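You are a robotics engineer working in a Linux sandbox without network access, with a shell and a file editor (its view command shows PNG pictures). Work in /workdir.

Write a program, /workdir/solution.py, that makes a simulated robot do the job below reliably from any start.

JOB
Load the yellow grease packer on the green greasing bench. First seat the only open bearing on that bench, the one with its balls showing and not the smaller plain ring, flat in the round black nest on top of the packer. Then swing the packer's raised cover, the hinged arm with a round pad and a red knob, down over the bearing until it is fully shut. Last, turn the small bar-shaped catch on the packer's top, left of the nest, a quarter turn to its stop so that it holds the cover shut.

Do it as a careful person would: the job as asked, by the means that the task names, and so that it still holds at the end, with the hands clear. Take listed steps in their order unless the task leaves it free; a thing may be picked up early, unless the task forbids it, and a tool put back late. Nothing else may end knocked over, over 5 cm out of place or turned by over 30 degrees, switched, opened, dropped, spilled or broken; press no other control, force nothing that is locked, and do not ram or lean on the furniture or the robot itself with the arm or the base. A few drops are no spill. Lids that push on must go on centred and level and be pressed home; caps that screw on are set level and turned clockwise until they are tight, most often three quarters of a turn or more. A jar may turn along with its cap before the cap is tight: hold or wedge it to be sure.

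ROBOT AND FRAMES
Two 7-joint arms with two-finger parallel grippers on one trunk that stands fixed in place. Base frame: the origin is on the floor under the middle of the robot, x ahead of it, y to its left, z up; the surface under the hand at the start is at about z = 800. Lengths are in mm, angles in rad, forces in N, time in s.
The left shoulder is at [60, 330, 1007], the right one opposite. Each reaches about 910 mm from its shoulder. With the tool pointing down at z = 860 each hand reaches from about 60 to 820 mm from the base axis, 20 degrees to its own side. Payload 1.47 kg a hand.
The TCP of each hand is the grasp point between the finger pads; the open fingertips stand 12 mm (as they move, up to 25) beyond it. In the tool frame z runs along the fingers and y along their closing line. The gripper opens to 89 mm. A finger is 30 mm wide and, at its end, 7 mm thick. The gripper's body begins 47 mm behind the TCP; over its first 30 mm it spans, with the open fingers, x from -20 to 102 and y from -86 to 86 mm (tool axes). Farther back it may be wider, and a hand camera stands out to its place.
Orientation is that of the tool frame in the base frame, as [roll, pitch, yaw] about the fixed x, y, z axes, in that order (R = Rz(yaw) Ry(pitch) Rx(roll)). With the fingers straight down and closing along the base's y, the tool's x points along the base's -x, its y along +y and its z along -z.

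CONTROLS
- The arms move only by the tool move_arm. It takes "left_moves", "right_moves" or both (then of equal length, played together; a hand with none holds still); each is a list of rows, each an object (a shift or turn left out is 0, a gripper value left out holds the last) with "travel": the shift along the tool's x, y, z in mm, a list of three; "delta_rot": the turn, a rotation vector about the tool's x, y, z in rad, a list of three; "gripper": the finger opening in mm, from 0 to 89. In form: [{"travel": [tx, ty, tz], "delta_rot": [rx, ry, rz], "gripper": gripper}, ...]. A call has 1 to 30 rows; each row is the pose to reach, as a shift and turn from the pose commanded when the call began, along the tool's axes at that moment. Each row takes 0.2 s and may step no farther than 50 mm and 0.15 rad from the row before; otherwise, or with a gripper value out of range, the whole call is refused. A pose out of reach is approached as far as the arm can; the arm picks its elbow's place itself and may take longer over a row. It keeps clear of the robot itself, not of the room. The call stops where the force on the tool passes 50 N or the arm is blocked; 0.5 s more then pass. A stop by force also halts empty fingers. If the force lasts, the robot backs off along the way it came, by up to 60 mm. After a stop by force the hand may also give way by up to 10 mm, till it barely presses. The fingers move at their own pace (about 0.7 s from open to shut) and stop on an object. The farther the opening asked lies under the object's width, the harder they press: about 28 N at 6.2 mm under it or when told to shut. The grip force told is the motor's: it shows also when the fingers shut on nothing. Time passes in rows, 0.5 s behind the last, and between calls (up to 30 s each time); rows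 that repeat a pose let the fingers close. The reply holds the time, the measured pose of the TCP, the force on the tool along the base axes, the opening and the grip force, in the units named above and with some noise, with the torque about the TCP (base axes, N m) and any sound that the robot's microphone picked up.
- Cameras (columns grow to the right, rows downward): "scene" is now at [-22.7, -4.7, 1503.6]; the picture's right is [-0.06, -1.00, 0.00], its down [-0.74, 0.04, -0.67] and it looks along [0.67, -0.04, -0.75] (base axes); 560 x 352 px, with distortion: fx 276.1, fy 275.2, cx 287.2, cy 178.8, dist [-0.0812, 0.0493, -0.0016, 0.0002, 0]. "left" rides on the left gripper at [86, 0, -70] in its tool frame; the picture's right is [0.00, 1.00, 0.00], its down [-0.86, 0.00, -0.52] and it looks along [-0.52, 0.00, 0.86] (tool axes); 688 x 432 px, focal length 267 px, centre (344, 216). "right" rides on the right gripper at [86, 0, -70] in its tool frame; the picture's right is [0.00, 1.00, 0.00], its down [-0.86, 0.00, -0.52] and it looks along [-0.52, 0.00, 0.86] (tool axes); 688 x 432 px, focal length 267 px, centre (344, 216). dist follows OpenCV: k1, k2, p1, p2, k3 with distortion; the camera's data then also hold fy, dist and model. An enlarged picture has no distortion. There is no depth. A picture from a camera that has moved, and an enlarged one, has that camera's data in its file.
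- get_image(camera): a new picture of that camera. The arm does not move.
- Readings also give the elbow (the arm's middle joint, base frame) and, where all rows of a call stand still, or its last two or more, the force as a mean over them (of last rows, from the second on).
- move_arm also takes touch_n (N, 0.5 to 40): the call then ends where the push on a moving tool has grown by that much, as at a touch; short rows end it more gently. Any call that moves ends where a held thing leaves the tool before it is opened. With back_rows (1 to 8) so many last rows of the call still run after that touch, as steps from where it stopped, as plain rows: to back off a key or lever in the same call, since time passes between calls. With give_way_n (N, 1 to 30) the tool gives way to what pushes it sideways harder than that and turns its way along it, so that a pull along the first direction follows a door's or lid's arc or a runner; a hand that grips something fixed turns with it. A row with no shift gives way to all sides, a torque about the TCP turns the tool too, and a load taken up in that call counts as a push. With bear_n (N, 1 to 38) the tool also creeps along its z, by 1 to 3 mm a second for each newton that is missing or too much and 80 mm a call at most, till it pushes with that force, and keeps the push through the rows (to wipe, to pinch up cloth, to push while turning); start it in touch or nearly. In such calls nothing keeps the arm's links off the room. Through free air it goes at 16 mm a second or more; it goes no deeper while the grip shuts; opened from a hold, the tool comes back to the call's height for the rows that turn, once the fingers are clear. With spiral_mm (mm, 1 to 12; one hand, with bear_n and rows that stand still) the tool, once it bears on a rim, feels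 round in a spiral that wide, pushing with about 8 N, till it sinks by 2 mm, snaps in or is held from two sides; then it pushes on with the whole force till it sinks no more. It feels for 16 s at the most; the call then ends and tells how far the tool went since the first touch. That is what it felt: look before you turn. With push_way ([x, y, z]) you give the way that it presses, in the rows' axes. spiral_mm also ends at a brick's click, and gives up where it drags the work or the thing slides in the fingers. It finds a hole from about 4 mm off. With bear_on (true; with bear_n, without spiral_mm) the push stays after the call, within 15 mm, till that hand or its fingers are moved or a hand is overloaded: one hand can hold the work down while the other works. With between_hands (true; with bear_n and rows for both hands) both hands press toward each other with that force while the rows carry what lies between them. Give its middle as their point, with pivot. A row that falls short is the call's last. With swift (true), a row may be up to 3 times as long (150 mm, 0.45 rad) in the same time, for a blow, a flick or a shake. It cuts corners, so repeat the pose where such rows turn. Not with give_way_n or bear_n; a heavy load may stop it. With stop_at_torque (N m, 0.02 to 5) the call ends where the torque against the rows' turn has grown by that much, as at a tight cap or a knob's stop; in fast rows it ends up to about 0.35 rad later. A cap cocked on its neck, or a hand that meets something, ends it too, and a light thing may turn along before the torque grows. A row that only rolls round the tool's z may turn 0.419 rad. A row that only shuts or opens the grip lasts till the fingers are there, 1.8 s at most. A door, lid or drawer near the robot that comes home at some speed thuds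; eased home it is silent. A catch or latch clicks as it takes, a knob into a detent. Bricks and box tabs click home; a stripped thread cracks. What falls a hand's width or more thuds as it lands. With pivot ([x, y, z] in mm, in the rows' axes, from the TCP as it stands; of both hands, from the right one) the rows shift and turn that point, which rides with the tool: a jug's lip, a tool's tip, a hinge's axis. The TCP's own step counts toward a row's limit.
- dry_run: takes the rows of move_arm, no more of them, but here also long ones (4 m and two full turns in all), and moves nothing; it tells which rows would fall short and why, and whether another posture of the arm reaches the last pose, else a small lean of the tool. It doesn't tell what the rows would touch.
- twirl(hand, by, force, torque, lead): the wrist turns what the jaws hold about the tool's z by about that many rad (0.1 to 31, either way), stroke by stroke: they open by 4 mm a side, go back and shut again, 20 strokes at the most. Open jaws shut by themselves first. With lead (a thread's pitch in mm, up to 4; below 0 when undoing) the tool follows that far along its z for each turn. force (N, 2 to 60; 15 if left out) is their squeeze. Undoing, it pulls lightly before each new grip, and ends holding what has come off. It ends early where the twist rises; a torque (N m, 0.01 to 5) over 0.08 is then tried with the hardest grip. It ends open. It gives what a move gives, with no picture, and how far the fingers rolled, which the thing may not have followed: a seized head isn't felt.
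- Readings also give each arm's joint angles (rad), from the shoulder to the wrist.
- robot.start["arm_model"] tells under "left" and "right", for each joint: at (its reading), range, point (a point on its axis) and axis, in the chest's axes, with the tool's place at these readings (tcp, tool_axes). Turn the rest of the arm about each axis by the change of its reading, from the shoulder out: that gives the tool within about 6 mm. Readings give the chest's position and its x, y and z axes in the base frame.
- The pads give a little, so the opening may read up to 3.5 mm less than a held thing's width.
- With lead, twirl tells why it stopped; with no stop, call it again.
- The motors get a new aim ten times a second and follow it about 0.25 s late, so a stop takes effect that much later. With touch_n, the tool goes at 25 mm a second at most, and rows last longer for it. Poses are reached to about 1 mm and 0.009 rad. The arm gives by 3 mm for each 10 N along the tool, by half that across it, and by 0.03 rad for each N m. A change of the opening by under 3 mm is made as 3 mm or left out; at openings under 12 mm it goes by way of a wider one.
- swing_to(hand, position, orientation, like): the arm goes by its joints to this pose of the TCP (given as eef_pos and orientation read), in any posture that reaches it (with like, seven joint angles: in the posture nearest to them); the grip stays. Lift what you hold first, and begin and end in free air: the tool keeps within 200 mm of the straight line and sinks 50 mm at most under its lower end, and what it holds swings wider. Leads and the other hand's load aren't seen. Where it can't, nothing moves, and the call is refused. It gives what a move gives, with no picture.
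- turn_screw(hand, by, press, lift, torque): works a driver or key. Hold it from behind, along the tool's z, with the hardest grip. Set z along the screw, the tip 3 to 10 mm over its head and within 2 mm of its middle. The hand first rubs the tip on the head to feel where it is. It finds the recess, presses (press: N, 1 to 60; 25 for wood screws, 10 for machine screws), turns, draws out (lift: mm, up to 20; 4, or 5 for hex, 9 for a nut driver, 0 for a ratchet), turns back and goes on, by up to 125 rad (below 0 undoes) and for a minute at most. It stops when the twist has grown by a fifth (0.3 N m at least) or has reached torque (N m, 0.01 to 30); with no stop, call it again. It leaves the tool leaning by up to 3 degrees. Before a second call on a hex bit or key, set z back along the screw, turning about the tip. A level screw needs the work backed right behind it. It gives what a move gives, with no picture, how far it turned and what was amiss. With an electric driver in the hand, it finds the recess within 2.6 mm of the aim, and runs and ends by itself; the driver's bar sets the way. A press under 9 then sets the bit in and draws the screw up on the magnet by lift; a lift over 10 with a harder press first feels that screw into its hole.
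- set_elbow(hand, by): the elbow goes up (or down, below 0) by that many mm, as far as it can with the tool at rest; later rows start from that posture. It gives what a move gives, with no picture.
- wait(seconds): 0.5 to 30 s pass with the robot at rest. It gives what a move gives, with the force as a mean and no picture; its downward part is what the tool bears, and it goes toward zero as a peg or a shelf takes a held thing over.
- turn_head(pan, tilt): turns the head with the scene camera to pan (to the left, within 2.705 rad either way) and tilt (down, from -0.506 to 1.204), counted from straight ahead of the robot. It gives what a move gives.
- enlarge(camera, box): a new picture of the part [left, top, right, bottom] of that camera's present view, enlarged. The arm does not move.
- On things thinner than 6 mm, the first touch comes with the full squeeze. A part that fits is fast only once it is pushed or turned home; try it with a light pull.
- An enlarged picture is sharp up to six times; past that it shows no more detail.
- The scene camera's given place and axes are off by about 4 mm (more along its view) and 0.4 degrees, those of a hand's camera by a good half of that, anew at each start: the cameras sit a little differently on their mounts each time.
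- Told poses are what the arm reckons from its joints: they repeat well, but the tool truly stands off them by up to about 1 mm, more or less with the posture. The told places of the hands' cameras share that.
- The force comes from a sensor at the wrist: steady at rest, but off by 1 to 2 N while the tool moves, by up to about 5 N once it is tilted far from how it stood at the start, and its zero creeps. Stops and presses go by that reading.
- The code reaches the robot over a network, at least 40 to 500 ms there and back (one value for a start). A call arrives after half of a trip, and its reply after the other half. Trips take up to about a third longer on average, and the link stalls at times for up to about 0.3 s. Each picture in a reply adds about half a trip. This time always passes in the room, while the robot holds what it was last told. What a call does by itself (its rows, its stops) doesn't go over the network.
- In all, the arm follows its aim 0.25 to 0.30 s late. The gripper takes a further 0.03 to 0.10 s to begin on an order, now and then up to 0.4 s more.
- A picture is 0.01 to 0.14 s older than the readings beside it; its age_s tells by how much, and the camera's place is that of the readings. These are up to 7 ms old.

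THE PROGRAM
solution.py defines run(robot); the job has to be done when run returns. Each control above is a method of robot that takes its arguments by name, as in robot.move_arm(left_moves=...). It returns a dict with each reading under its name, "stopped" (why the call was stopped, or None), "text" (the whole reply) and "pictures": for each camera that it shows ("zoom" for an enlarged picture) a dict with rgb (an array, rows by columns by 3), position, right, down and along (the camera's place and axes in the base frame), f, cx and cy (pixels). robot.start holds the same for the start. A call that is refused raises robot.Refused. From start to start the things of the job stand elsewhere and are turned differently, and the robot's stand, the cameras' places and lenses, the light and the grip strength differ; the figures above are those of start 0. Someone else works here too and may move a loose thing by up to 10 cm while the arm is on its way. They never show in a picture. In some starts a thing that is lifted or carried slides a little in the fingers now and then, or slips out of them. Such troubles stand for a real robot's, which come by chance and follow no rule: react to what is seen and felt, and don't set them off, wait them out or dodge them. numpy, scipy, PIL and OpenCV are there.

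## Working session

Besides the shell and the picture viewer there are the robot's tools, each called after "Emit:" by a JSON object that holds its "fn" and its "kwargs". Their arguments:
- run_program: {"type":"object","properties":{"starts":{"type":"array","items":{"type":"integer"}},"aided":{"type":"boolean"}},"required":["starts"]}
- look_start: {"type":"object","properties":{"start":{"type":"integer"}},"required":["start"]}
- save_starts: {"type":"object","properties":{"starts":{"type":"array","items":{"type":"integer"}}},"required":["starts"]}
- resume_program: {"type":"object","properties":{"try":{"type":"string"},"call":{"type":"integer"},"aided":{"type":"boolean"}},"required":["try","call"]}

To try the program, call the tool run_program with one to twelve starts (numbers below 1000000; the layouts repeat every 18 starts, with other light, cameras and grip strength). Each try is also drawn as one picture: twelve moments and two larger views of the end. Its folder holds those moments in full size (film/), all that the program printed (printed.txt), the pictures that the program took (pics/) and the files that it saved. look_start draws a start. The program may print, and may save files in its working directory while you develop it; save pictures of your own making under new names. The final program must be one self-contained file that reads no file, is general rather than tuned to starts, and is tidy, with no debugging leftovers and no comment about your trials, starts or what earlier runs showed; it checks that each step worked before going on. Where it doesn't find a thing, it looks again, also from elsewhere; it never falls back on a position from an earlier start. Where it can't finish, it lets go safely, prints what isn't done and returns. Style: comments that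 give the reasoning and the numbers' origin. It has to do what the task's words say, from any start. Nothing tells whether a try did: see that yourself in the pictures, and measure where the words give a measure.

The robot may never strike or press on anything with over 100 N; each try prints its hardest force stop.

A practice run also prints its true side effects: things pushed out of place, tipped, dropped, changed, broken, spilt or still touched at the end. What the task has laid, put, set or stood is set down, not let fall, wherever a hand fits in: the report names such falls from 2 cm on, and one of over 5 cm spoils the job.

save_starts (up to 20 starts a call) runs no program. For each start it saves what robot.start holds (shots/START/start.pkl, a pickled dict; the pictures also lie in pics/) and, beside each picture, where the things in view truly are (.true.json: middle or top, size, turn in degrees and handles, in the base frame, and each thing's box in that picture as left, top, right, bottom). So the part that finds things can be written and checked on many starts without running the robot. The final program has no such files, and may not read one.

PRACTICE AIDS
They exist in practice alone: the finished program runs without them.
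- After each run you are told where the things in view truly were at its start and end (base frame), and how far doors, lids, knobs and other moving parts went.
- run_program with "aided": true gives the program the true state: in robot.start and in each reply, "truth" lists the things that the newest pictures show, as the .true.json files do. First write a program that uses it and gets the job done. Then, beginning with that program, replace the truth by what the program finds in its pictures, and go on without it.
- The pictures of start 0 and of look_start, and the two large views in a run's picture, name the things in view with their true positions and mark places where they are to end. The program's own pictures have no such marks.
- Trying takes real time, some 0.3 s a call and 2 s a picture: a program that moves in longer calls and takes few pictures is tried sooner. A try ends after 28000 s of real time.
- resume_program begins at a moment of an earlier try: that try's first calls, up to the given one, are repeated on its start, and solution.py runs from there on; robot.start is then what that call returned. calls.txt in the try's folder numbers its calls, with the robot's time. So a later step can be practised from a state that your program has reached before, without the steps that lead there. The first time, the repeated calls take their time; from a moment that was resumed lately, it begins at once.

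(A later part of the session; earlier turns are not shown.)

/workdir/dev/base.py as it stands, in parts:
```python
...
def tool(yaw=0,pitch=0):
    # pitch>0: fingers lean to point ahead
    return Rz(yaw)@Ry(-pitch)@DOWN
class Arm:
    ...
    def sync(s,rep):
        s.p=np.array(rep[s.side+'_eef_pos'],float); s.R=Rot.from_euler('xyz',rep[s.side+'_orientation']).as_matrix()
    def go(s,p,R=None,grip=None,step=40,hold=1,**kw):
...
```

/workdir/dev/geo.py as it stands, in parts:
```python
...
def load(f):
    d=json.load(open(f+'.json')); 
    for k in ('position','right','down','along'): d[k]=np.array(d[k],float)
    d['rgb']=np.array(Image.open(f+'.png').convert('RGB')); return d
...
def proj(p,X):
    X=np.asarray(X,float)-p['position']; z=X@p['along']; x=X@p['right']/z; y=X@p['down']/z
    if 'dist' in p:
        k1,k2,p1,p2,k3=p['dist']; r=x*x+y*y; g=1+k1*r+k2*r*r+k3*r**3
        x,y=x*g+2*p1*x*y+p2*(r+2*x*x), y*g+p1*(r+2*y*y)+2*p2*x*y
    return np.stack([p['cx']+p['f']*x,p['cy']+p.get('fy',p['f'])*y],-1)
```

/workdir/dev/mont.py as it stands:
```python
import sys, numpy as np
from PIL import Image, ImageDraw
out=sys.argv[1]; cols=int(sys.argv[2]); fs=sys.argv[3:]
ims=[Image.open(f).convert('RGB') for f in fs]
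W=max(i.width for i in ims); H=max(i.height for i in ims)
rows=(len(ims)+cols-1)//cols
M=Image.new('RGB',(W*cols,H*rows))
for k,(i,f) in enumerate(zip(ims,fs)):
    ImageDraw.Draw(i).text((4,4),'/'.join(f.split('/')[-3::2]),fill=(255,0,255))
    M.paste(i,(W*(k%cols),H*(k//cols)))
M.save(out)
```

View /workdir/pics/m1.png

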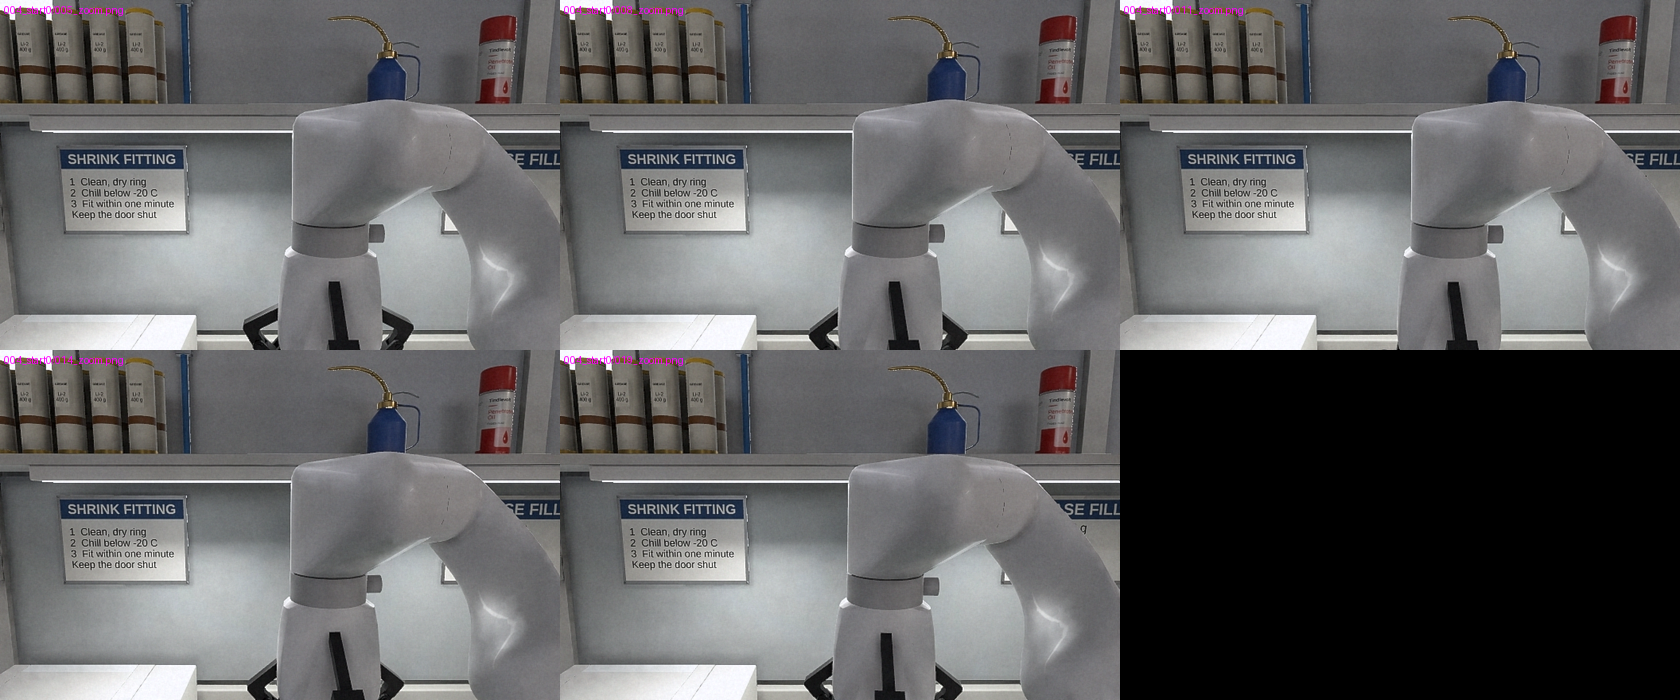

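```bash
cd /workdir; head -8 runs/004_start0/printed.txt | cut -c1-250 | tail -3;  sed -n 8,12p runs/004_start0/printed.txt | cut -c1-250; cat dev/base.py > solution.py; cat >> solution.py <<'EOF'
def run(robot):
    L=Arm(robot,'left'); R=Arm(robot,'right')
    L.go([330,250,1150],tool())
    L.go([330,200,1100],tool(-np.pi/2,1.0+0.0))
    rep=L.go([330,150,1150],tool(-np.pi/2,1.9))
    print(rep['text'])
    robot.turn_head(pan=-0.4,tilt=0.7)
    for yaw,g in ((0,89),(0,70),(0.8,70),(np.pi/2,70),(np.pi/2,0),(np.pi,70)):
        rep=R.go([380,-200,1000],tool(yaw),grip=g,hold=4)
        print(rep['right_joint angles'],rep['right_elbow'],[ (k,v) for k,v in rep.items() if 'allow' in k or 'short' in k])
        robot.enlarge(camera='left',box=[144,60,544,330])
        robot.get_image(camera='scene')
    robot.get_image(camera='left')
EOF
```

```text
right go [ 400.  -10. 1330.] -> [364.7, -52.8, 1315.5] [3.14, 0.0, 3.141] F [-0.1, -0.1, 0.0] w 0.0 None t 9.1
[0.798, 0.386, -0.173, 0.368, 0.094, 2.389, -2.435] [177.0, -223.0, 1259.0] [("right joints allow a turn about the tool's z of", [5.585, -0.698])]
right go [ 400.  -10. 1330.] -> [365.2, -51.9, 1315.3] [3.138, 0.002, -3.079] F [0.0, -0.1, 0.0] w 69.9 None t 10.9
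right go [ 400.  -10. 1330.] -> [365.2, -51.9, 1315.3] [3.138, 0.002, -3.079] F [0.0, -0.1, 0.0] w 69.9 None t 10.9
[0.789, 0.363, -0.131, 0.41, 0.068, 2.368, -2.489] [173.0, -226.2, 1262.1] [("right joints allow a turn about the tool's z of", [5.585, -0.524])]
right go [ 400.  -10. 1330.] -> [365.6, -50.8, 1314.8] [3.138, 0.004, -3.079] F [-0.2, -0.2, 0.1] w 69.9 None t 12.4
right go [ 400.  -10. 1330.] -> [367.3, -48.4, 1313.8] [3.135, 0.005, 3.079] F [0.0, -0.2, 0.1] w 69.9 None t 13.4
[0.785, 0.398, -0.133, 0.356, 0.077, 2.382, -2.361] [179.0, -220.9, 1257.0] [("right joints allow a turn about the tool's z of", [5.585, -0.698])]
```

Emit:
{"fn": "run_program", "kwargs": {"starts": [0]}}

```text
start 0: the program ran to its end; ended at 23 s after 23 calls; force stops 0; side effects: none; picture: runs/005_start0/film.png
truly, at the start (base frame, mm): open bearing middle [270.0, -2.0, 808.0], turned 67.0 degrees; grease packer nest top [615.0, -25.0, 868.0], turned -90.0 degrees; grease packer clamp middle [741.0, -25.0, 1009.0], turned to 95.0 degrees (shut 0.0, open 95.0); grease packer catch middle [571.0, 28.0, 922.0], turned to 90.0 degrees (shut 0.0, open 90.0); shrink freezer power switch middle [510.0, 240.0, 1000.0], turned to 90.0 degrees (shut 0.0, open 90.0); inner ring middle [370.0, 0.0, 808.0], turned 78.0 degrees; inner ring middle [270.0, -2.0, 808.0], turned to -0.0 degrees (shut 0.0, open 360.0); shrink freezer door middle [528.0, 460.0, 990.0], turned to 0.0 degrees (shut 0.0, open 115.0); grease pump lever middle [640.0, -200.0, 1024.0], turned to -0.0 degrees (shut 0.0, open 50.0)
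truly, at the end (base frame, mm): open bearing middle [270.0, -2.0, 808.0], turned 67.0 degrees; grease packer nest top [615.0, -25.0, 868.0], turned -90.0 degrees; grease packer clamp middle [741.0, -25.0, 1009.0], turned to 95.0 degrees (shut 0.0, open 95.0); grease packer catch middle [571.0, 28.0, 922.0], turned to 90.0 degrees (shut 0.0, open 90.0); shrink freezer power switch middle [510.0, 240.0, 1000.0], turned to 90.0 degrees (shut 0.0, open 90.0); grease rag middle [360.0, -298.0, 801.0], its own corners [[270.0, -232.0, 801.0], [271.0, -233.0, 803.0], [466.0, -272.0, 802.0], [466.0, -269.0, 801.0]], 53% lying open; grease pump lever middle [640.0, -200.0, 1024.0], turned to -0.0 degrees (shut 0.0, open 50.0); inner ring middle [370.0, 0.0, 808.0], turned 78.0 degrees; inner ring middle [270.0, -2.0, 808.0], turned to -0.0 degrees (shut 0.0, open 360.0); ball dispenser plunger middle [629.0, -400.0, 918.0], slid to -0.0 (shut 0.0, open 23.0); shrink freezer door middle [528.0, 460.0, 990.0], turned to 0.0 degrees (shut 0.0, open 115.0); steel ball middle [670.0, -400.0, 1000.0], turned 90.0 degrees; steel ball middle [670.0, -400.0, 986.0], turned 90.0 degrees; steel ball middle [670.0, -400.0, 1014.0], turned 90.0 degrees; steel ball middle [670.0, -400.0, 972.0], turned 90.0 degrees; steel ball middle [670.0, -400.0, 1028.0], turned 90.0 degrees
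truly, parts that move: grease packer clamp turns from 0 (shut) to 95 (open) degrees: 95 at the start, 95 to 95 on the way, 95 at the end; grease packer catch turns from 0 (shut) to 90 (open) degrees: 90 at the start, 90 to 90 on the way, 90 at the end; shrink freezer power switch turns from 0 (shut) to 90 (open) degrees: 90 at the start, 90 to 90 on the way, 90 at the end; inner ring turns from 0 (shut) to 360 (open) degrees: -0 at the start, -0 to -0 on the way, -0 at the end; shrink freezer door turns from 0 (shut) to 115 (open) degrees: 0 at the start, 0 to 0 on the way, 0 at the end; grease pump lever turns from 0 (shut) to 50 (open) degrees: -0 at the start, -0 to -0 on the way, -0 at the end; ball dispenser plunger slides from 0 (shut) to 23 (open) mm: -0 at the start, -0 to -0 on the way, -0 at the end
0, 205.9, 1111.6]
left_orientation: [-2.958, 0.845, 1.97]
left_contact_force: [-0.8, 0.1, 0.1]
left_ft_torque: [-0.01, -0.08, 0.07]
left_gripper_width: 88.8
left_grip_force: 0.1
left_joint angles: [1.89, -2.025, -0.604, 2.498, -0.909, 1.634, -3.054]
left_elbow: [176.8, 589.1, 917.9]
left hand out of reach, approached as far as the arm can: row 1 (row 1: joint 2, 7 at its end (1 is at the shoulder); short by 5.0 mm and 0.105 rad)
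right_eef_pos: [280.4, -155.2, 1288.2]
right_orientation: [3.142, 0.0, 3.141]
right_contact_force: [-0.1, -0.1, 0.0]
right_ft_torque: [0.01, -0.02, 0.01]
right_gripper_width: 88.8
right_grip_force: 0.1
right_joint angles: [0.904, -0.37, -0.14, 1.422, -0.058, 2.086, -2.396]
right_elbow: [30.0, -380.1, 1299.2]
left joints allow a turn about the tool's z of: [0.0, -6.283]
chest position: [-0.2, -0.2, 1007.0]
chest axes: [[1.0, 0.0, 0.0], [0.0, 1.0, 0.0], [0.0, 0.0, 1.0]]
head pan, tilt: [-0.059, 0.841]
right go [ 380. -200. 1000.] -> [379.6, -199.5, 999.7] [3.142, 0.0, 3.141] F [0.0, -0.1, 0.0] w 88.8 None t 10.1
[0.824, -0.482, -0.37, 2.37, -0.178, 1.229, -2.59] [11.0, -411.1, 1289.0] [("right joints allow a turn about the tool's z of", [6.283, -1.571])]
right go [ 380. -200. 1000.] -> [380.8, -199.9, 999.7] [3.142, 0.0, 3.141] F [-0.1, 0.1, -0.1] w 69.9 None t 12.4
[0.824, -0.478, -0.372, 2.368, -0.178, 1.229, -2.592] [11.9, -409.9, 1290.0] [("right joints allow a turn about the tool's z of", [6.283, -1.571])]
right go [ 380. -200. 1000.] -> [379.5, -200.3, 1000.4] [3.14, 0.002, -2.34] F [0.1, 0.1, 0.1] w 69.9 None t 15.7
[1.459, -0.74, -0.838, 2.342, -0.534, 1.377, -3.058] [80.2, -504.9, 1247.0] [("right joints allow a turn about the tool's z of", [6.283, -0.698])]
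right go [ 380. -200. 1000.] -> [380.3, -199.9, 999.8] [-3.138, -0.002, -1.569] F [-0.1, -0.2, 0.0] w 69.9 None t 18.8
[2.623, -1.922, -0.588, 2.19, -1.257, 2.562, -3.063] [326.0, -449.0, 947.1] [("right joints allow a turn about the tool's z of", [6.283, 0.0])]
right go [ 380. -200. 1000.] -> [380.0, -199.9, 999.9] [3.138, 0.002, -1.569] F [-0.2, 0.1, -0.2] w 0.0 None t 21.0
[2.621, -1.922, -0.588, 2.185, -1.251, 2.56, -3.061] [326.0, -449.0, 947.1] [("right joints allow a turn about the tool's z of", [6.283, 0.0])]
right go [ 380. -200. 1000.] -> [379.9, -199.7, 999.6] [3.133, 0.0, -1.496] F [-0.2, 0.1, -0.1] w 69.9 None t 22.4
[2.796, -2.009, -0.45, 2.162, -1.292, 2.723, -3.06] [335.9, -405.0, 926.1] [("right joints allow a turn about the tool's z of", [6.283, 0.0])]
```

```bash
cd /workdir; python3 dev/mont.py pics/m1.png 3 $(ls runs/005_start0/pics/*scene.png | tail -6) $(ls runs/005_start0/pics/*zoom.png | head -6); ls runs/005_start0/pics/*png | xargs -n1 basename | tr '\n' ' '
```

```text
000_left.png 000_right.png 000_scene.png 007_zoom.png 008_scene.png 010_zoom.png 011_scene.png 013_zoom.png 014_scene.png 016_zoom.png 017_scene.png 019_zoom.png 020_scene.png 022_zoom.png 023_scene.png 024_left.png 
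```

View /workdir/pics/m1.png

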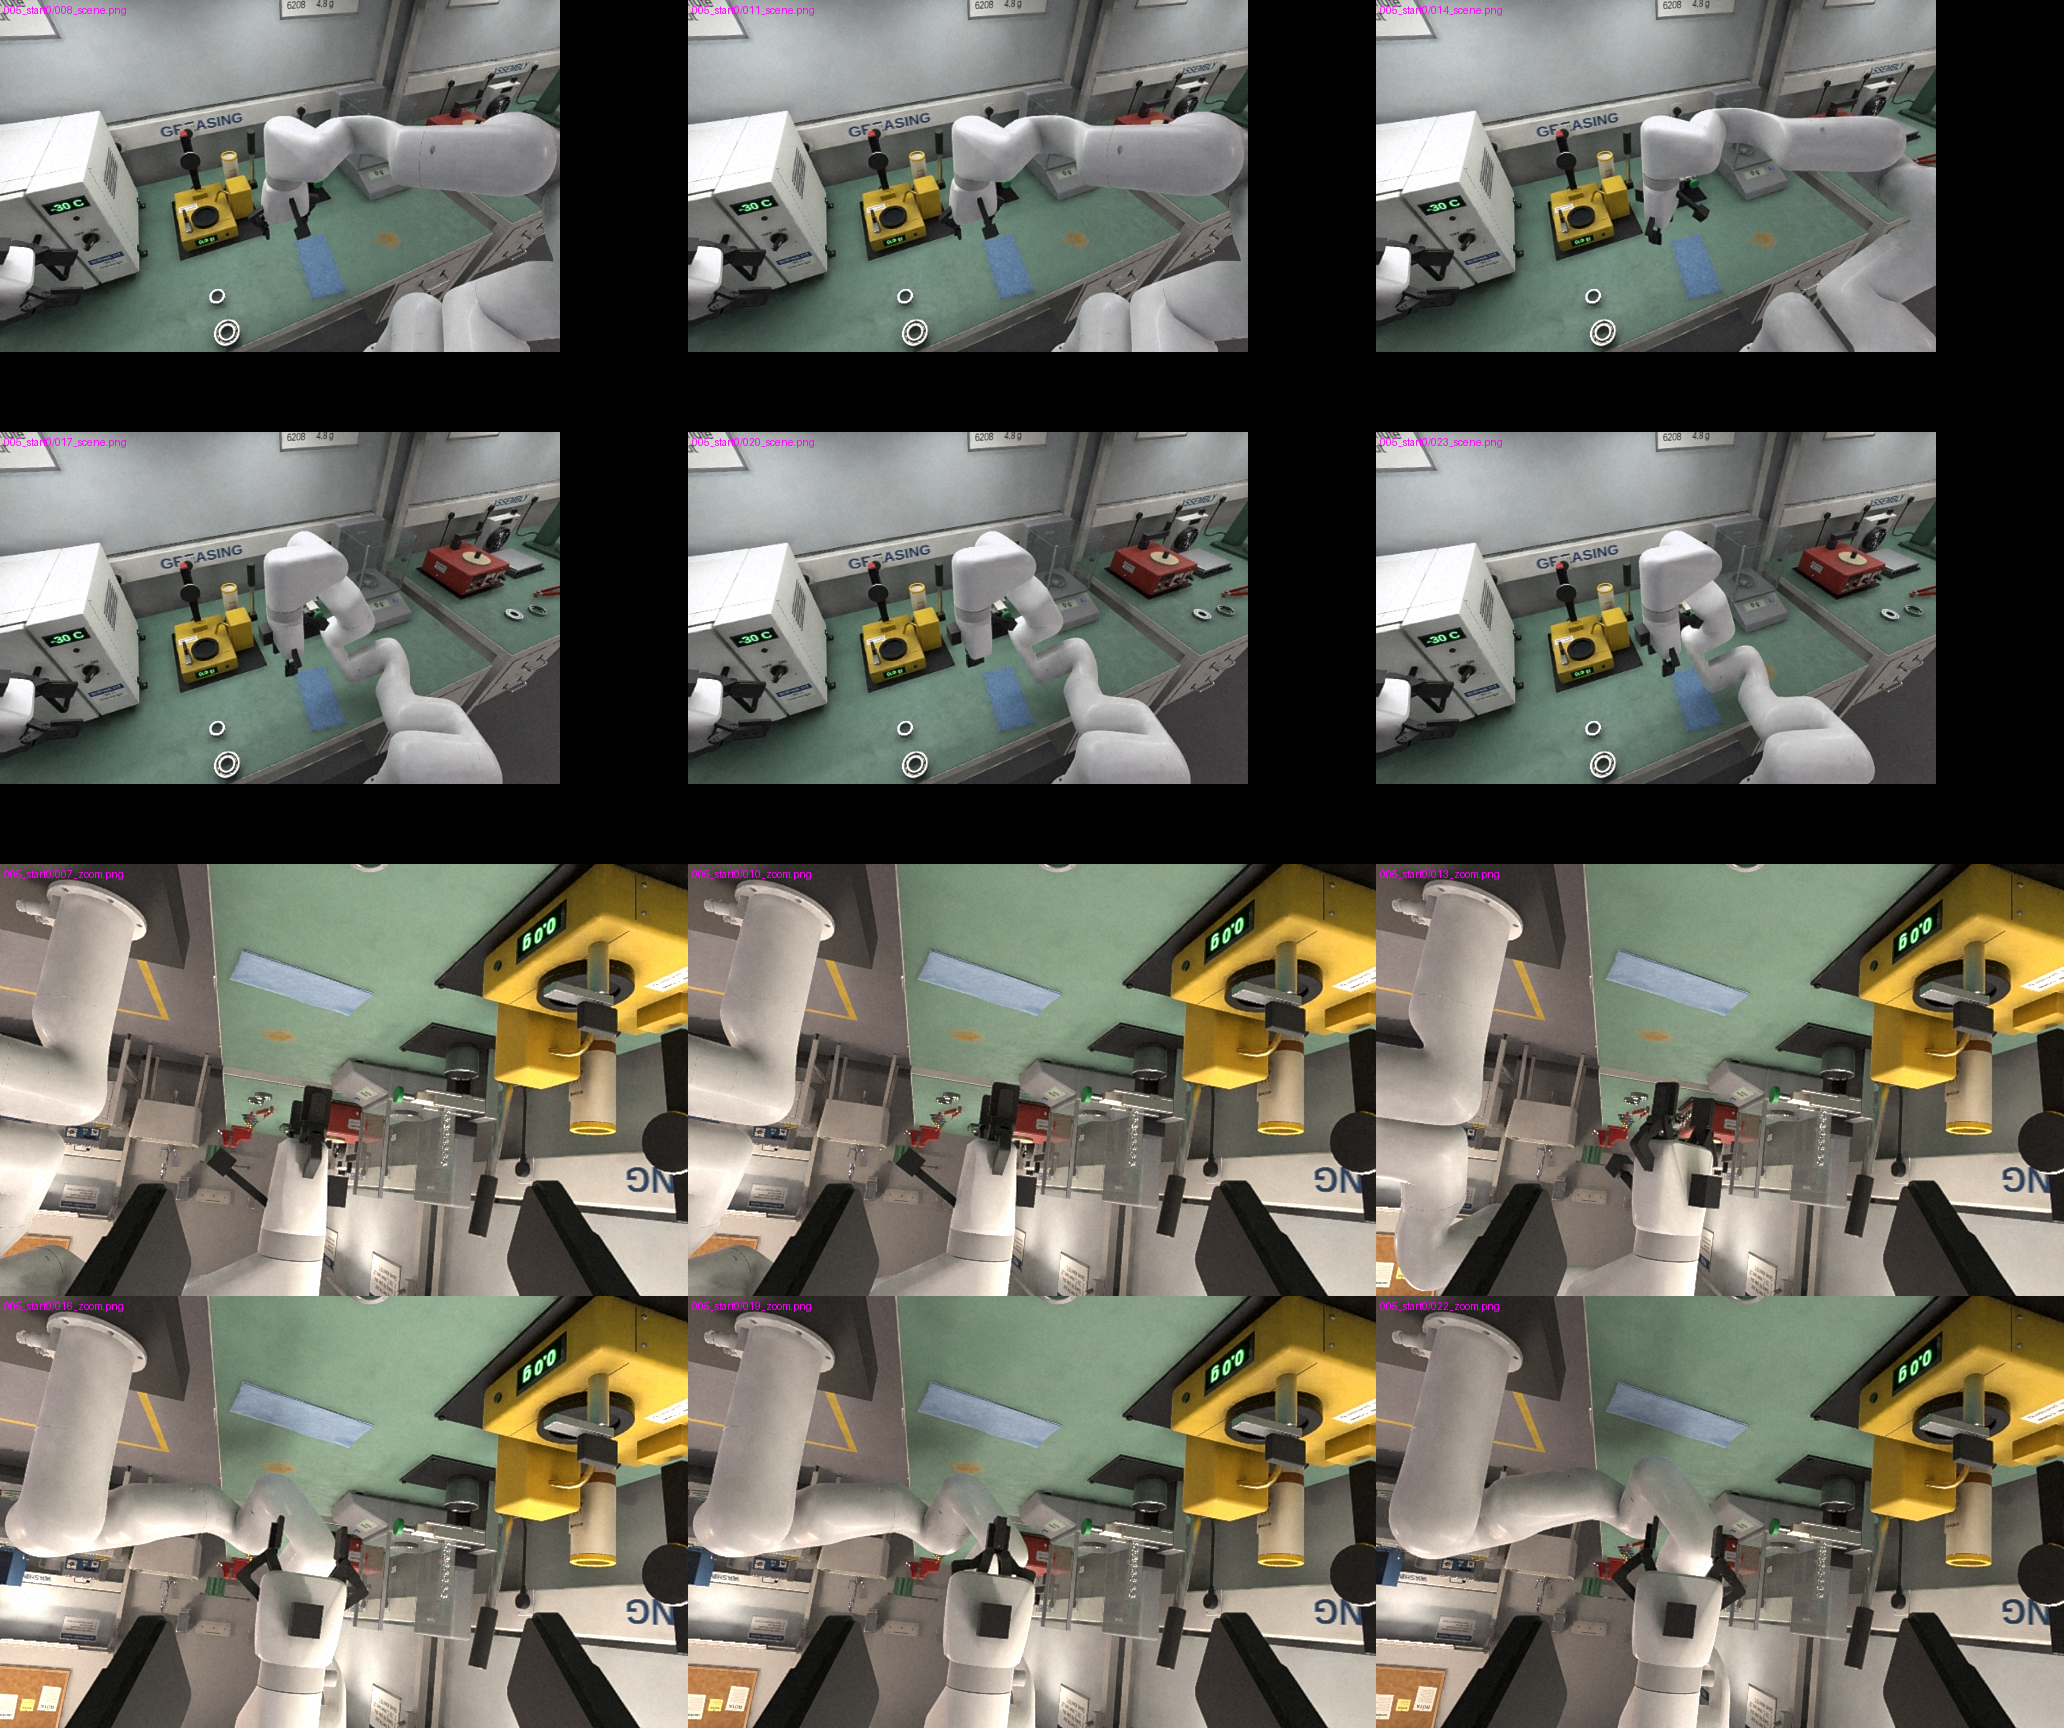

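```bash
cd /workdir; cat > /tmp/a.py <<'EOF'
import sys; sys.path.insert(0,'dev')
from geo import *
from base import tool
P=lambda n:load('runs/005_start0/pics/'+n)
outs=[]
for n,R,ax in (('010_zoom',tool(0),0),('016_zoom',tool(np.pi/2),1),('019_zoom',tool(np.pi/2),1)):
    p=P(n); s=2
    a,b=np.meshgrid(np.arange(-130,130,1/s),np.arange(-300,40,1/s))
    X=np.array([380,-200,1000.])+a[...,None]*R[:,ax]+b[...,None]*R[:,2]
    uv=proj(p,X).astype(np.float32)
    im=cv2.remap(p['rgb'],uv[...,0],uv[...,1],cv2.INTER_CUBIC)
    im=(255*(im/255.)**0.7).astype(np.uint8)
    for k in range(-120,130,20):
        cv2.line(im,((k+130)*s,0),((k+130)*s,999),(0,120,255),1); cv2.putText(im,str(k),((k+130)*s-10,12),0,0.35,(255,0,0))
    for k in range(-280,40,20):
        cv2.line(im,(0,(k+300)*s),(999,(k+300)*s),(0,120,255),1); cv2.putText(im,str(k),(0,(k+300)*s),0,0.35,(255,0,0))
    outs.append(im)
Image.fromarray(np.hstack(outs)).save('pics/m1.png')
EOF
python3 /tmp/a.py
```

```text
(no output)
```

View /workdir/pics/m1.png

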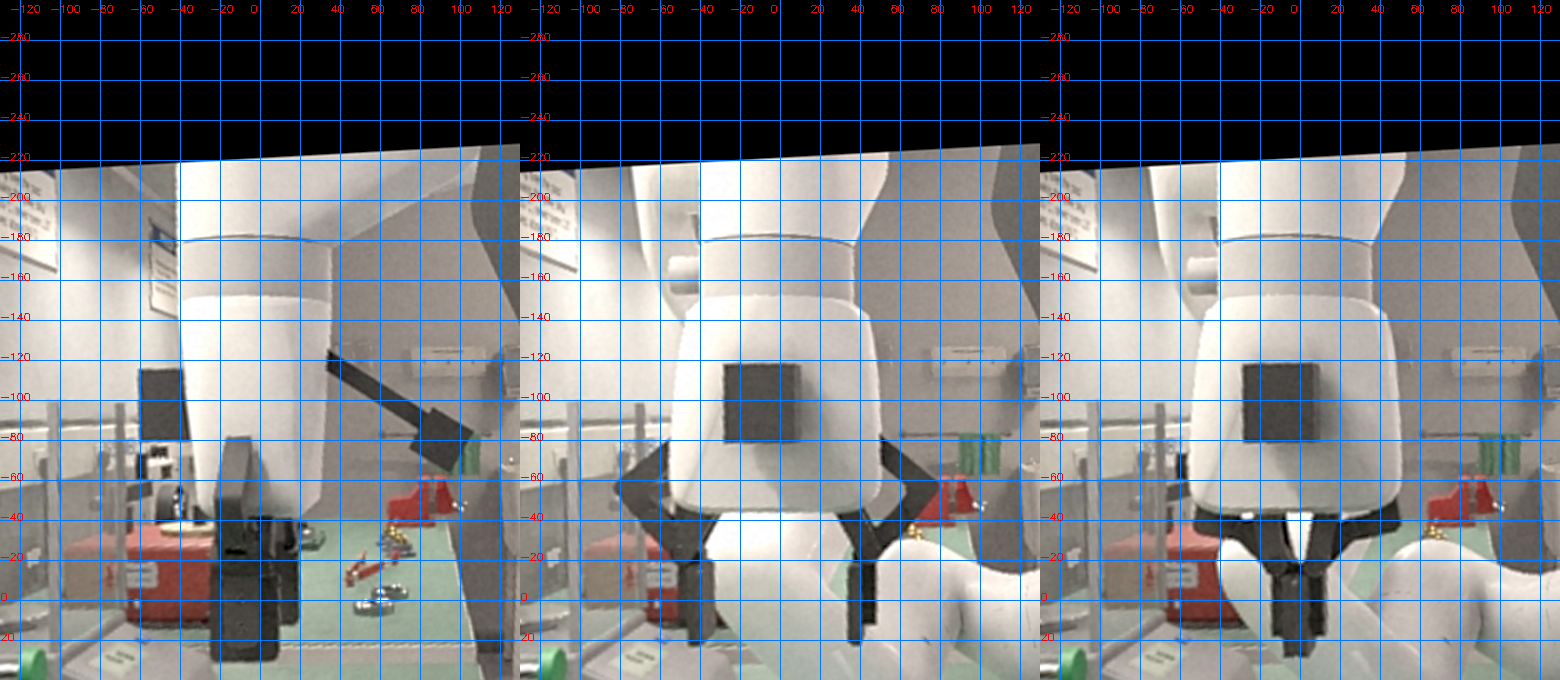

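```bash
cd /workdir; cat dev/base.py > solution.py; cat >> solution.py <<'EOF'
def T(rep,name):
    for t in rep['truth']:
        if t['name']==name: return t
def path(A,poses,grip=None,**kw):
    rows=[]
    for p,R in poses:
        r=dict(travel=list(map(float,A.R.T@(p-A.p))),delta_rot=list(map(float,Rot.from_matrix(A.R.T@R).as_rotvec())))
        if grip is not None: r['gripper']=grip
        rows.append(r)
    rep=A.r.move_arm(**{A.side+'_moves':rows},**kw); A.sync(rep); s=A.side
    print('path',rep[s+'_eef_pos'],rep[s+'_orientation'],'F',rep[s+'_contact_force'],rep[s+'_ft_torque'],'w',rep[s+'_gripper_width'],rep[s+'_grip_force'],rep['stopped'],rep[s+'_joint angles'],{k:v for k,v in rep.items() if 'sound' in k or 'reach' in k or 'hear' in k})
    return rep
def run(robot):
    L=Arm(robot,'left'); R=Arm(robot,'right')
    N=np.array([615,-25,868.]); H=N+[113,0,30]
    def knob(a,al=183,up=28):
        a=np.radians(a); return H+al*np.array([-np.cos(a),0,np.sin(a)])+up*np.array([np.sin(a),0,np.cos(a)])
    def state():
        r=robot.get_image(camera='scene'); print('   cover',(T(r,'grease packer clamp') or {}).get('now'),'catch',(T(r,'grease packer catch') or {}).get('now'))
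    L.go([250,330,1250],tool())
    Q=tool(0,1.05)
    R.go([560,-60,1200],tool(0,0.6))
    R.go(knob(95)-80*Q[:,2],Q,grip=45)
    robot.get_image(camera='right')
    R.go(knob(95),Q,touch_n=5,step=10)
    R.go(knob(95),Q,grip=20,hold=2)
    robot.get_image(camera='right'); state()
    for a0,a1 in ((95,80),(80,60)):
        path(R,[(knob(a),Q) for a in np.linspace(a0,a1,6)[1:]]); state()
    robot.get_image(camera='right')
    R.go(knob(60),Q,grip=34,hold=3); robot.wait(seconds=2); state()
    R.go(knob(60),Q,grip=20,hold=3)
    for a0,a1 in ((60,40),(40,20)):
        path(R,[(knob(a),Q) for a in np.linspace(a0,a1,6)[1:]]); state()
    R.go(knob(20),Q,grip=34,hold=3); robot.wait(seconds=2); state()
    R.go(knob(20),Q,grip=20,hold=3)
    r=path(R,[(knob(a),Q) for a in np.linspace(20,-2,12)[1:]],touch_n=8); state(); print(r['text'])
    robot.get_image(camera='right')
    R.go(R.p,Q,grip=36,hold=3); state()
    R.go(R.p+[-50,0,70],Q)
    R.go([350,-250,1150],tool()); state()
    C=N+[-35,53,0]
    L.go([450,100,1200],tool())
    L.go([C[0],C[1],1020],tool(),grip=30)
    robot.get_image(camera='left')
    L.go([C[0],C[1],952],tool(),touch_n=5,step=10)
    L.go(L.p,tool(),grip=3,hold=3)
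    robot.get_image(camera='left')
    for a0,a1 in ((0,20),(20,45),(45,70),(70,85)):
        path(L,[(np.array([C[0],C[1],952]),tool(np.radians(a))) for a in np.linspace(a0,a1,6)[1:]]); state()
    r=path(L,[(np.array([C[0],C[1],952]),tool(np.radians(a))) for a in np.linspace(85,100,16)[1:]],stop_at_torque=0.2); state(); print(r['text'])
    L.go(L.p,grip=26,hold=3); state()
    L.go(L.p+[0,0,70])
    robot.get_image(camera='left')
    L.go([560,0,1050],tool())
    robot.get_image(camera='left')
    L.go([350,200,1200],tool()); state()
    robot.enlarge(camera='scene',box=[240,125,330,200])
EOF
```

```text
(no output)
```

Emit:
{"fn": "run_program", "kwargs": {"starts": [0], "aided": true}}

```text
start 0: the program ran to its end; ended at 75 s after 58 calls; force stops 0; side effects: none; picture: runs/006_start0/film.png
truly, at the start (base frame, mm): open bearing middle [270.0, -2.0, 808.0], turned 67.0 degrees; grease packer nest top [615.0, -25.0, 868.0], turned -90.0 degrees; grease packer clamp middle [741.0, -25.0, 1009.0], turned to 95.0 degrees (shut 0.0, open 95.0); grease packer catch middle [571.0, 28.0, 922.0], turned to 90.0 degrees (shut 0.0, open 90.0); shrink freezer power switch middle [510.0, 240.0, 1000.0], turned to 90.0 degrees (shut 0.0, open 90.0); inner ring middle [370.0, 0.0, 808.0], turned 78.0 degrees; inner ring middle [270.0, -2.0, 808.0], turned to -0.0 degrees (shut 0.0, open 360.0); shrink freezer door middle [528.0, 460.0, 990.0], turned to 0.0 degrees (shut 0.0, open 115.0); grease pump lever middle [640.0, -200.0, 1024.0], turned to -0.0 degrees (shut 0.0, open 50.0)
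truly, at the end (base frame, mm): open bearing middle [270.0, -2.0, 808.0], turned 67.0 degrees; grease packer nest top [615.0, -25.0, 868.0], turned -90.0 degrees; grease packer clamp middle [617.0, -25.0, 901.0], turned to -0.0 degrees (shut 0.0, open 95.0); grease packer catch middle [580.0, 19.0, 922.0], turned to -0.0 degrees (shut 0.0, open 90.0); shrink freezer power switch middle [510.0, 240.0, 1000.0], turned to 90.0 degrees (shut 0.0, open 90.0); grease pump lever middle [640.0, -200.0, 1024.0], turned to -0.0 degrees (shut 0.0, open 50.0); grease rag middle [360.0, -298.0, 801.0], its own corners [[270.0, -232.0, 801.0], [271.0, -233.0, 803.0], [466.0, -272.0, 802.0], [466.0, -269.0, 801.0]], 53% lying open; shrink freezer door middle [528.0, 460.0, 990.0], turned to 0.0 degrees (shut 0.0, open 115.0); ball dispenser plunger middle [629.0, -400.0, 918.0], slid to -0.0 (shut 0.0, open 23.0); inner ring middle [370.0, 0.0, 808.0], turned 78.0 degrees; inner ring middle [270.0, -2.0, 808.0], turned to -0.0 degrees (shut 0.0, open 360.0)
truly, parts that move: grease packer clamp turns from 0 (shut) to 95 (open) degrees: 95 at the start, -0 to 95 on the way, -0 at the end; grease packer catch turns from 0 (shut) to 90 (open) degrees: 90 at the start, -0 to 90 on the way, -0 at the end; shrink freezer power switch turns from 0 (shut) to 90 (open) degrees: 90 at the start, 90 to 90 on the way, 90 at the end; inner ring turns from 0 (shut) to 360 (open) degrees: -0 at the start, -0 to -0 on the way, -0 at the end; shrink freezer door turns from 0 (shut) to 115 (open) degrees: 0 at the start, 0 to 0 on the way, 0 at the end; grease pump lever turns from 0 (shut) to 50 (open) degrees: -0 at the start, -0 to -0 on the way, -0 at the end; ball dispenser plunger slides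 from 0 (shut) to 23 (open) mm: -0 at the start, -0 to -0 on the way, -0 at the end
t 54.3
path [580.0, 27.9, 951.4] [-3.138, 0.0, -2.794] F [1.6, -3.1, -0.2] [-0.02, 0.01, -0.05] w 8.9 15.2 None [0.798, 0.482, -0.354, 1.471, 0.175, 1.218, -2.374] {}
   cover -0.0 catch 70.1
path [580.0, 27.8, 951.4] [-3.141, 0.0, -2.361] F [1.0, -3.6, 0.2] [-0.01, -0.03, -0.06] w 8.9 15.2 None [0.873, 0.501, -0.454, 1.463, 0.225, 1.23, -1.969] {}
   cover -0.0 catch 45.3
path [580.0, 27.9, 951.4] [-3.141, 0.0, -1.92] F [2.4, -3.4, -1.3] [-0.07, -0.02, -0.06] w 8.9 15.5 None [0.909, 0.51, -0.506, 1.463, 0.253, 1.236, -1.546] {}
   cover -0.0 catch 20.0
path [580.0, 27.9, 951.4] [3.14, 0.0, -1.655] F [2.9, -3.9, -3.0] [-0.06, -0.1, -0.04] w 8.9 15.1 None [0.934, 0.517, -0.538, 1.461, 0.272, 1.239, -1.29] {}
   cover -0.0 catch 4.7
path [580.0, 28.0, 951.4] [3.142, -0.002, -1.573] F [0.1, -1.5, 0.3] [0.02, -0.01, -0.05] w 8.9 15.4 stopped in row 7 (left hand): the torque grew by the amount asked; the commanded pose is now the measured one [0.939, 0.518, -0.546, 1.461, 0.278, 1.239, -1.211] {'heard': 'click'}
   cover -0.0 catch -0.0
t: 64.0
left_eef_pos: [580.0, 28.0, 951.4]
left_orientation: [3.142, -0.002, -1.573]
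left_contact_force: [0.1, -1.5, 0.3]
left_ft_torque: [0.02, -0.01, -0.05]
left_gripper_width: 8.9
left_grip_force: 15.4
left_joint angles: [0.939, 0.518, -0.546, 1.461, 0.278, 1.239, -1.211]
left_elbow: [191.0, 198.0, 1239.1]
right_eef_pos: [350.7, -249.2, 1151.1]
right_orientation: [-3.141, -0.002, 3.14]
right_contact_force: [0.0, 0.0, -0.1]
right_ft_torque: [0.0, 0.01, 0.0]
right_gripper_width: 36.3
right_grip_force: 0.1
right_joint angles: [1.182, -0.695, -0.536, 1.991, -0.339, 1.763, -2.454]
right_elbow: [26.9, -482.1, 1261.1]
left joints allow a turn about the tool's z of: [1.92, -4.538]
chest position: [-0.2, -0.2, 1007.0]
chest axes: [[1.0, 0.0, 0.0], [0.0, 1.0, 0.0], [0.0, 0.0, 1.0]]
head pan, tilt: [-0.059, 0.841]
heard: click
stopped in row 7 (left hand): the torque grew by the amount asked; the commanded pose is now the measured one
left go [580.   28.  951.4] -> [580.0, 28.0, 951.4] [3.14, -0.002, -1.571] F [-0.3, -0.1, 0.0] w 25.9 None t 65.9
   cover -0.0 catch -0.0
left go [ 580.    28.  1021.4] -> [579.6, 28.2, 1021.6] [3.142, -0.002, -1.571] F [0.2, 0.1, -0.1] w 25.9 None t 67.4
left go [ 560.    0. 1050.] -> [561.0, -0.5, 1050.0] [-3.141, -0.003, -3.14] F [0.1, 0.1, 0.0] w 25.9 None t 71.2
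left go [ 350.  200. 1200.] -> [349.0, 199.7, 1200.0] [-3.141, -0.002, -3.14] F [0.2, 0.2, 0.0] w 25.9 None t 74.1
   cover -0.0 catch -0.0
```

```bash
cd /workdir; d=$(ls -d runs/* | tail -1); echo $d; grep -vE "^(left_|right_|chest|head|t:)" $d/printed.txt | cut -c1-260; ls $d/pics/*png | xargs -n1 basename | tr '\n' ' '
```

```text
runs/006_start0
left go [ 250.  330. 1250.] -> [249.5, 330.0, 1249.6] [-3.136, 0.002, -3.142] F [-0.3, -0.1, -0.2] w 88.8 None t 2.3
right go [ 560.  -60. 1200.] -> [559.8, -59.6, 1199.7] [3.142, 0.595, -3.136] F [0.1, 0.3, -0.1] w 88.8 None t 4.8
right go [ 702.4  -25.  1117.7] -> [702.9, -25.1, 1118.6] [3.137, 1.054, 3.135] F [0.2, 0.1, -0.2] w 45.1 None t 6.7
right go [ 771.8  -25.  1077.9] -> [772.0, -26.1, 1077.9] [3.136, 1.056, 3.133] F [0.1, 0.6, -0.1] w 45.1 None t 11.0
right go [ 771.8  -25.  1077.9] -> [771.9, -24.9, 1077.3] [-3.133, 1.045, -3.135] F [-1.0, 0.1, -1.7] w 23.3 None t 13.2
   cover 95.0 catch 90.0
path [724.1, -24.6, 1084.4] [3.136, 1.054, -3.14] F [0.6, 0.8, -9.1] [0.01, -0.15, -0.06] w 23.3 13.5 None [0.778, 0.386, -0.377, 1.63, -1.037, 0.335, -1.787] {}
   cover 79.5 catch 90.0
path [660.2, -24.9, 1072.8] [3.138, 1.043, 3.135] F [0.8, 0.7, -3.5] [-0.01, 0.03, -0.06] w 21.5 5.5 None [0.89, 0.213, -0.396, 1.848, -1.234, 0.41, -1.588] {}
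   cover 58.8 catch 90.0
right go [ 660.7  -25.  1070.5] -> [661.1, -24.9, 1067.8] [-3.13, 1.054, -3.135] F [0.1, 0.5, -0.1] w 34.4 None t 21.0
   cover -0.0 catch 90.0
right go [ 660.7  -25.  1070.5] -> [660.1, -25.1, 1070.2] [3.135, 1.047, -3.142] F [0.1, 0.5, -0.1] w 20.4 None t 25.3
path [606.2, -24.9, 1037.4] [-3.136, 1.05, -3.139] F [-0.1, 0.3, -0.1] [0.01, 0.01, -0.02] w 20.4 0.1 None [0.96, 0.106, -0.38, 2.037, -1.468, 0.48, -1.335] {}
   cover -0.0 catch 90.0
path [565.7, -24.7, 986.7] [3.14, 1.053, 3.14] F [-0.2, 0.9, 0.1] [-0.02, 0.03, -0.1] w 20.4 0.0 None [0.991, 0.082, -0.347, 2.176, -1.653, 0.536, -1.091] {}
   cover -0.0 catch 90.0
right go [565.6 -25.  986.9] -> [565.8, -24.7, 987.3] [-3.142, 1.053, -3.142] F [0.2, 0.5, -0.1] w 34.4 None t 30.6
   cover -0.0 catch 90.0
right go [565.6 -25.  986.9] -> [565.7, -25.6, 986.5] [-3.141, 1.044, 3.142] F [0.1, 0.6, 0.0] w 20.4 None t 35.0
path [550.8, -25.0, 952.7] [3.14, 1.058, 3.138] F [0.4, 0.5, 0.0] [0.02, 0.03, -0.04] w 21.5 2.3 stopped in row 8 (right hand): the force on the tool changed by as much as was asked; the commanded pose now lies on the row's line, as far along as the tool got [
   cover 1.3 catch 90.0
right joints allow a turn about the tool's z of: [4.014, -2.094]
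stopped in row 8 (right hand): the force on the tool changed by as much as was asked; the commanded pose now lies on the row's line, as far along as the tool got
right go [550.8 -25.  952.7] -> [551.2, -24.9, 953.8] [3.138, 1.049, 3.138] F [0.2, 0.6, -0.2] w 36.3 None t 39.6
   cover -0.0 catch 90.0
right go [ 501.2  -24.9 1023.8] -> [500.8, -25.5, 1024.4] [-3.14, 1.047, -3.135] F [0.0, 0.5, -0.2] w 36.3 None t 41.2
right go [ 350. -250. 1150.] -> [350.6, -249.5, 1151.2] [-3.14, -0.002, 3.14] F [0.0, 0.0, -0.1] w 36.3 None t 43.9
   cover -0.0 catch 90.0
left go [ 450.  100. 1200.] -> [449.7, 100.1, 1199.3] [-3.142, -0.004, -3.141] F [0.2, 0.2, -0.1] w 88.8 None t 46.8
left go [ 580.   28. 1020.] -> [580.7, 27.6, 1020.6] [3.14, 0.0, -3.141] F [0.1, -0.2, 0.1] w 29.6 None t 49.0
left go [580.  28. 952.] -> [579.9, 28.3, 951.4] [3.14, 0.0, -3.141] F [0.0, -0.3, 0.4] w 29.6 None t 52.8
left go [579.9  28.3 951.4] -> [580.0, 27.8, 951.4] [-3.142, 0.002, -3.141] F [0.6, -2.6, 0.1] w 8.9 None t 54.3
path [580.0, 27.9, 951.4] [-3.138, 0.0, -2.794] F [1.6, -3.1, -0.2] [-0.02, 0.01, -0.05] w 8.9 15.2 None [0.798, 0.482, -0.354, 1.471, 0.175, 1.218, -2.374] {}
   cover -0.0 catch 70.1
path [580.0, 27.8, 951.4] [-3.141, 0.0, -2.361] F [1.0, -3.6, 0.2] [-0.01, -0.03, -0.06] w 8.9 15.2 None [0.873, 0.501, -0.454, 1.463, 0.225, 1.23, -1.969] {}
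   cover -0.0 catch 45.3
path [580.0, 27.9, 951.4] [-3.141, 0.0, -1.92] F [2.4, -3.4, -1.3] [-0.07, -0.02, -0.06] w 8.9 15.5 None [0.909, 0.51, -0.506, 1.463, 0.253, 1.236, -1.546] {}
   cover -0.0 catch 20.0
path [580.0, 27.9, 951.4] [3.14, 0.0, -1.655] F [2.9, -3.9, -3.0] [-0.06, -0.1, -0.04] w 8.9 15.1 None [0.934, 0.517, -0.538, 1.461, 0.272, 1.239, -1.29] {}
   cover -0.0 catch 4.7
path [580.0, 28.0, 951.4] [3.142, -0.002, -1.573] F [0.1, -1.5, 0.3] [0.02, -0.01, -0.05] w 8.9 15.4 stopped in row 7 (left hand): the torque grew by the amount asked; the commanded pose is now the measured one [0.939, 0.518, -0.546, 1.461, 0.278, 1.239, -1.21
   cover -0.0 catch -0.0
left joints allow a turn about the tool's z of: [1.92, -4.538]
heard: click
stopped in row 7 (left hand): the torque grew by the amount asked; the commanded pose is now the measured one
left go [580.   28.  951.4] -> [580.0, 28.0, 951.4] [3.14, -0.002, -1.571] F [-0.3, -0.1, 0.0] w 25.9 None t 65.9
   cover -0.0 catch -0.0
left go [ 580.    28.  1021.4] -> [579.6, 28.2, 1021.6] [3.142, -0.002, -1.571] F [0.2, 0.1, -0.1] w 25.9 None t 67.4
left go [ 560.    0. 1050.] -> [561.0, -0.5, 1050.0] [-3.141, -0.003, -3.14] F [0.1, 0.1, 0.0] w 25.9 None t 71.2
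left go [ 350.  200. 1200.] -> [349.0, 199.7, 1200.0] [-3.141, -0.002, -3.14] F [0.2, 0.2, 0.0] w 25.9 None t 74.1
   cover -0.0 catch -0.0
000_left.png 000_right.png 000_scene.png 005_right.png 009_right.png 010_scene.png 012_scene.png 014_scene.png 015_right.png 019_scene.png 022_scene.png 024_scene.png 027_scene.png 030_scene.png 031_right.png 033_scene.png 036_scene.png 039_left.png 044_left.png 046_scene.png 048_scene.png 050_scene.png 052_scene.png 054_scene.png 056_scene.png 058_left.png 061_left.png 063_scene.png 064_zoom.png 
```

```bash
cd /workdir; d=runs/006_start0/pics; python3 dev/mont.py pics/m1.png 2 $d/005_right.png $d/009_right.png $d/015_right.png $d/039_left.png $d/061_left.png $d/064_zoom.png
```

```text
(no output)
```

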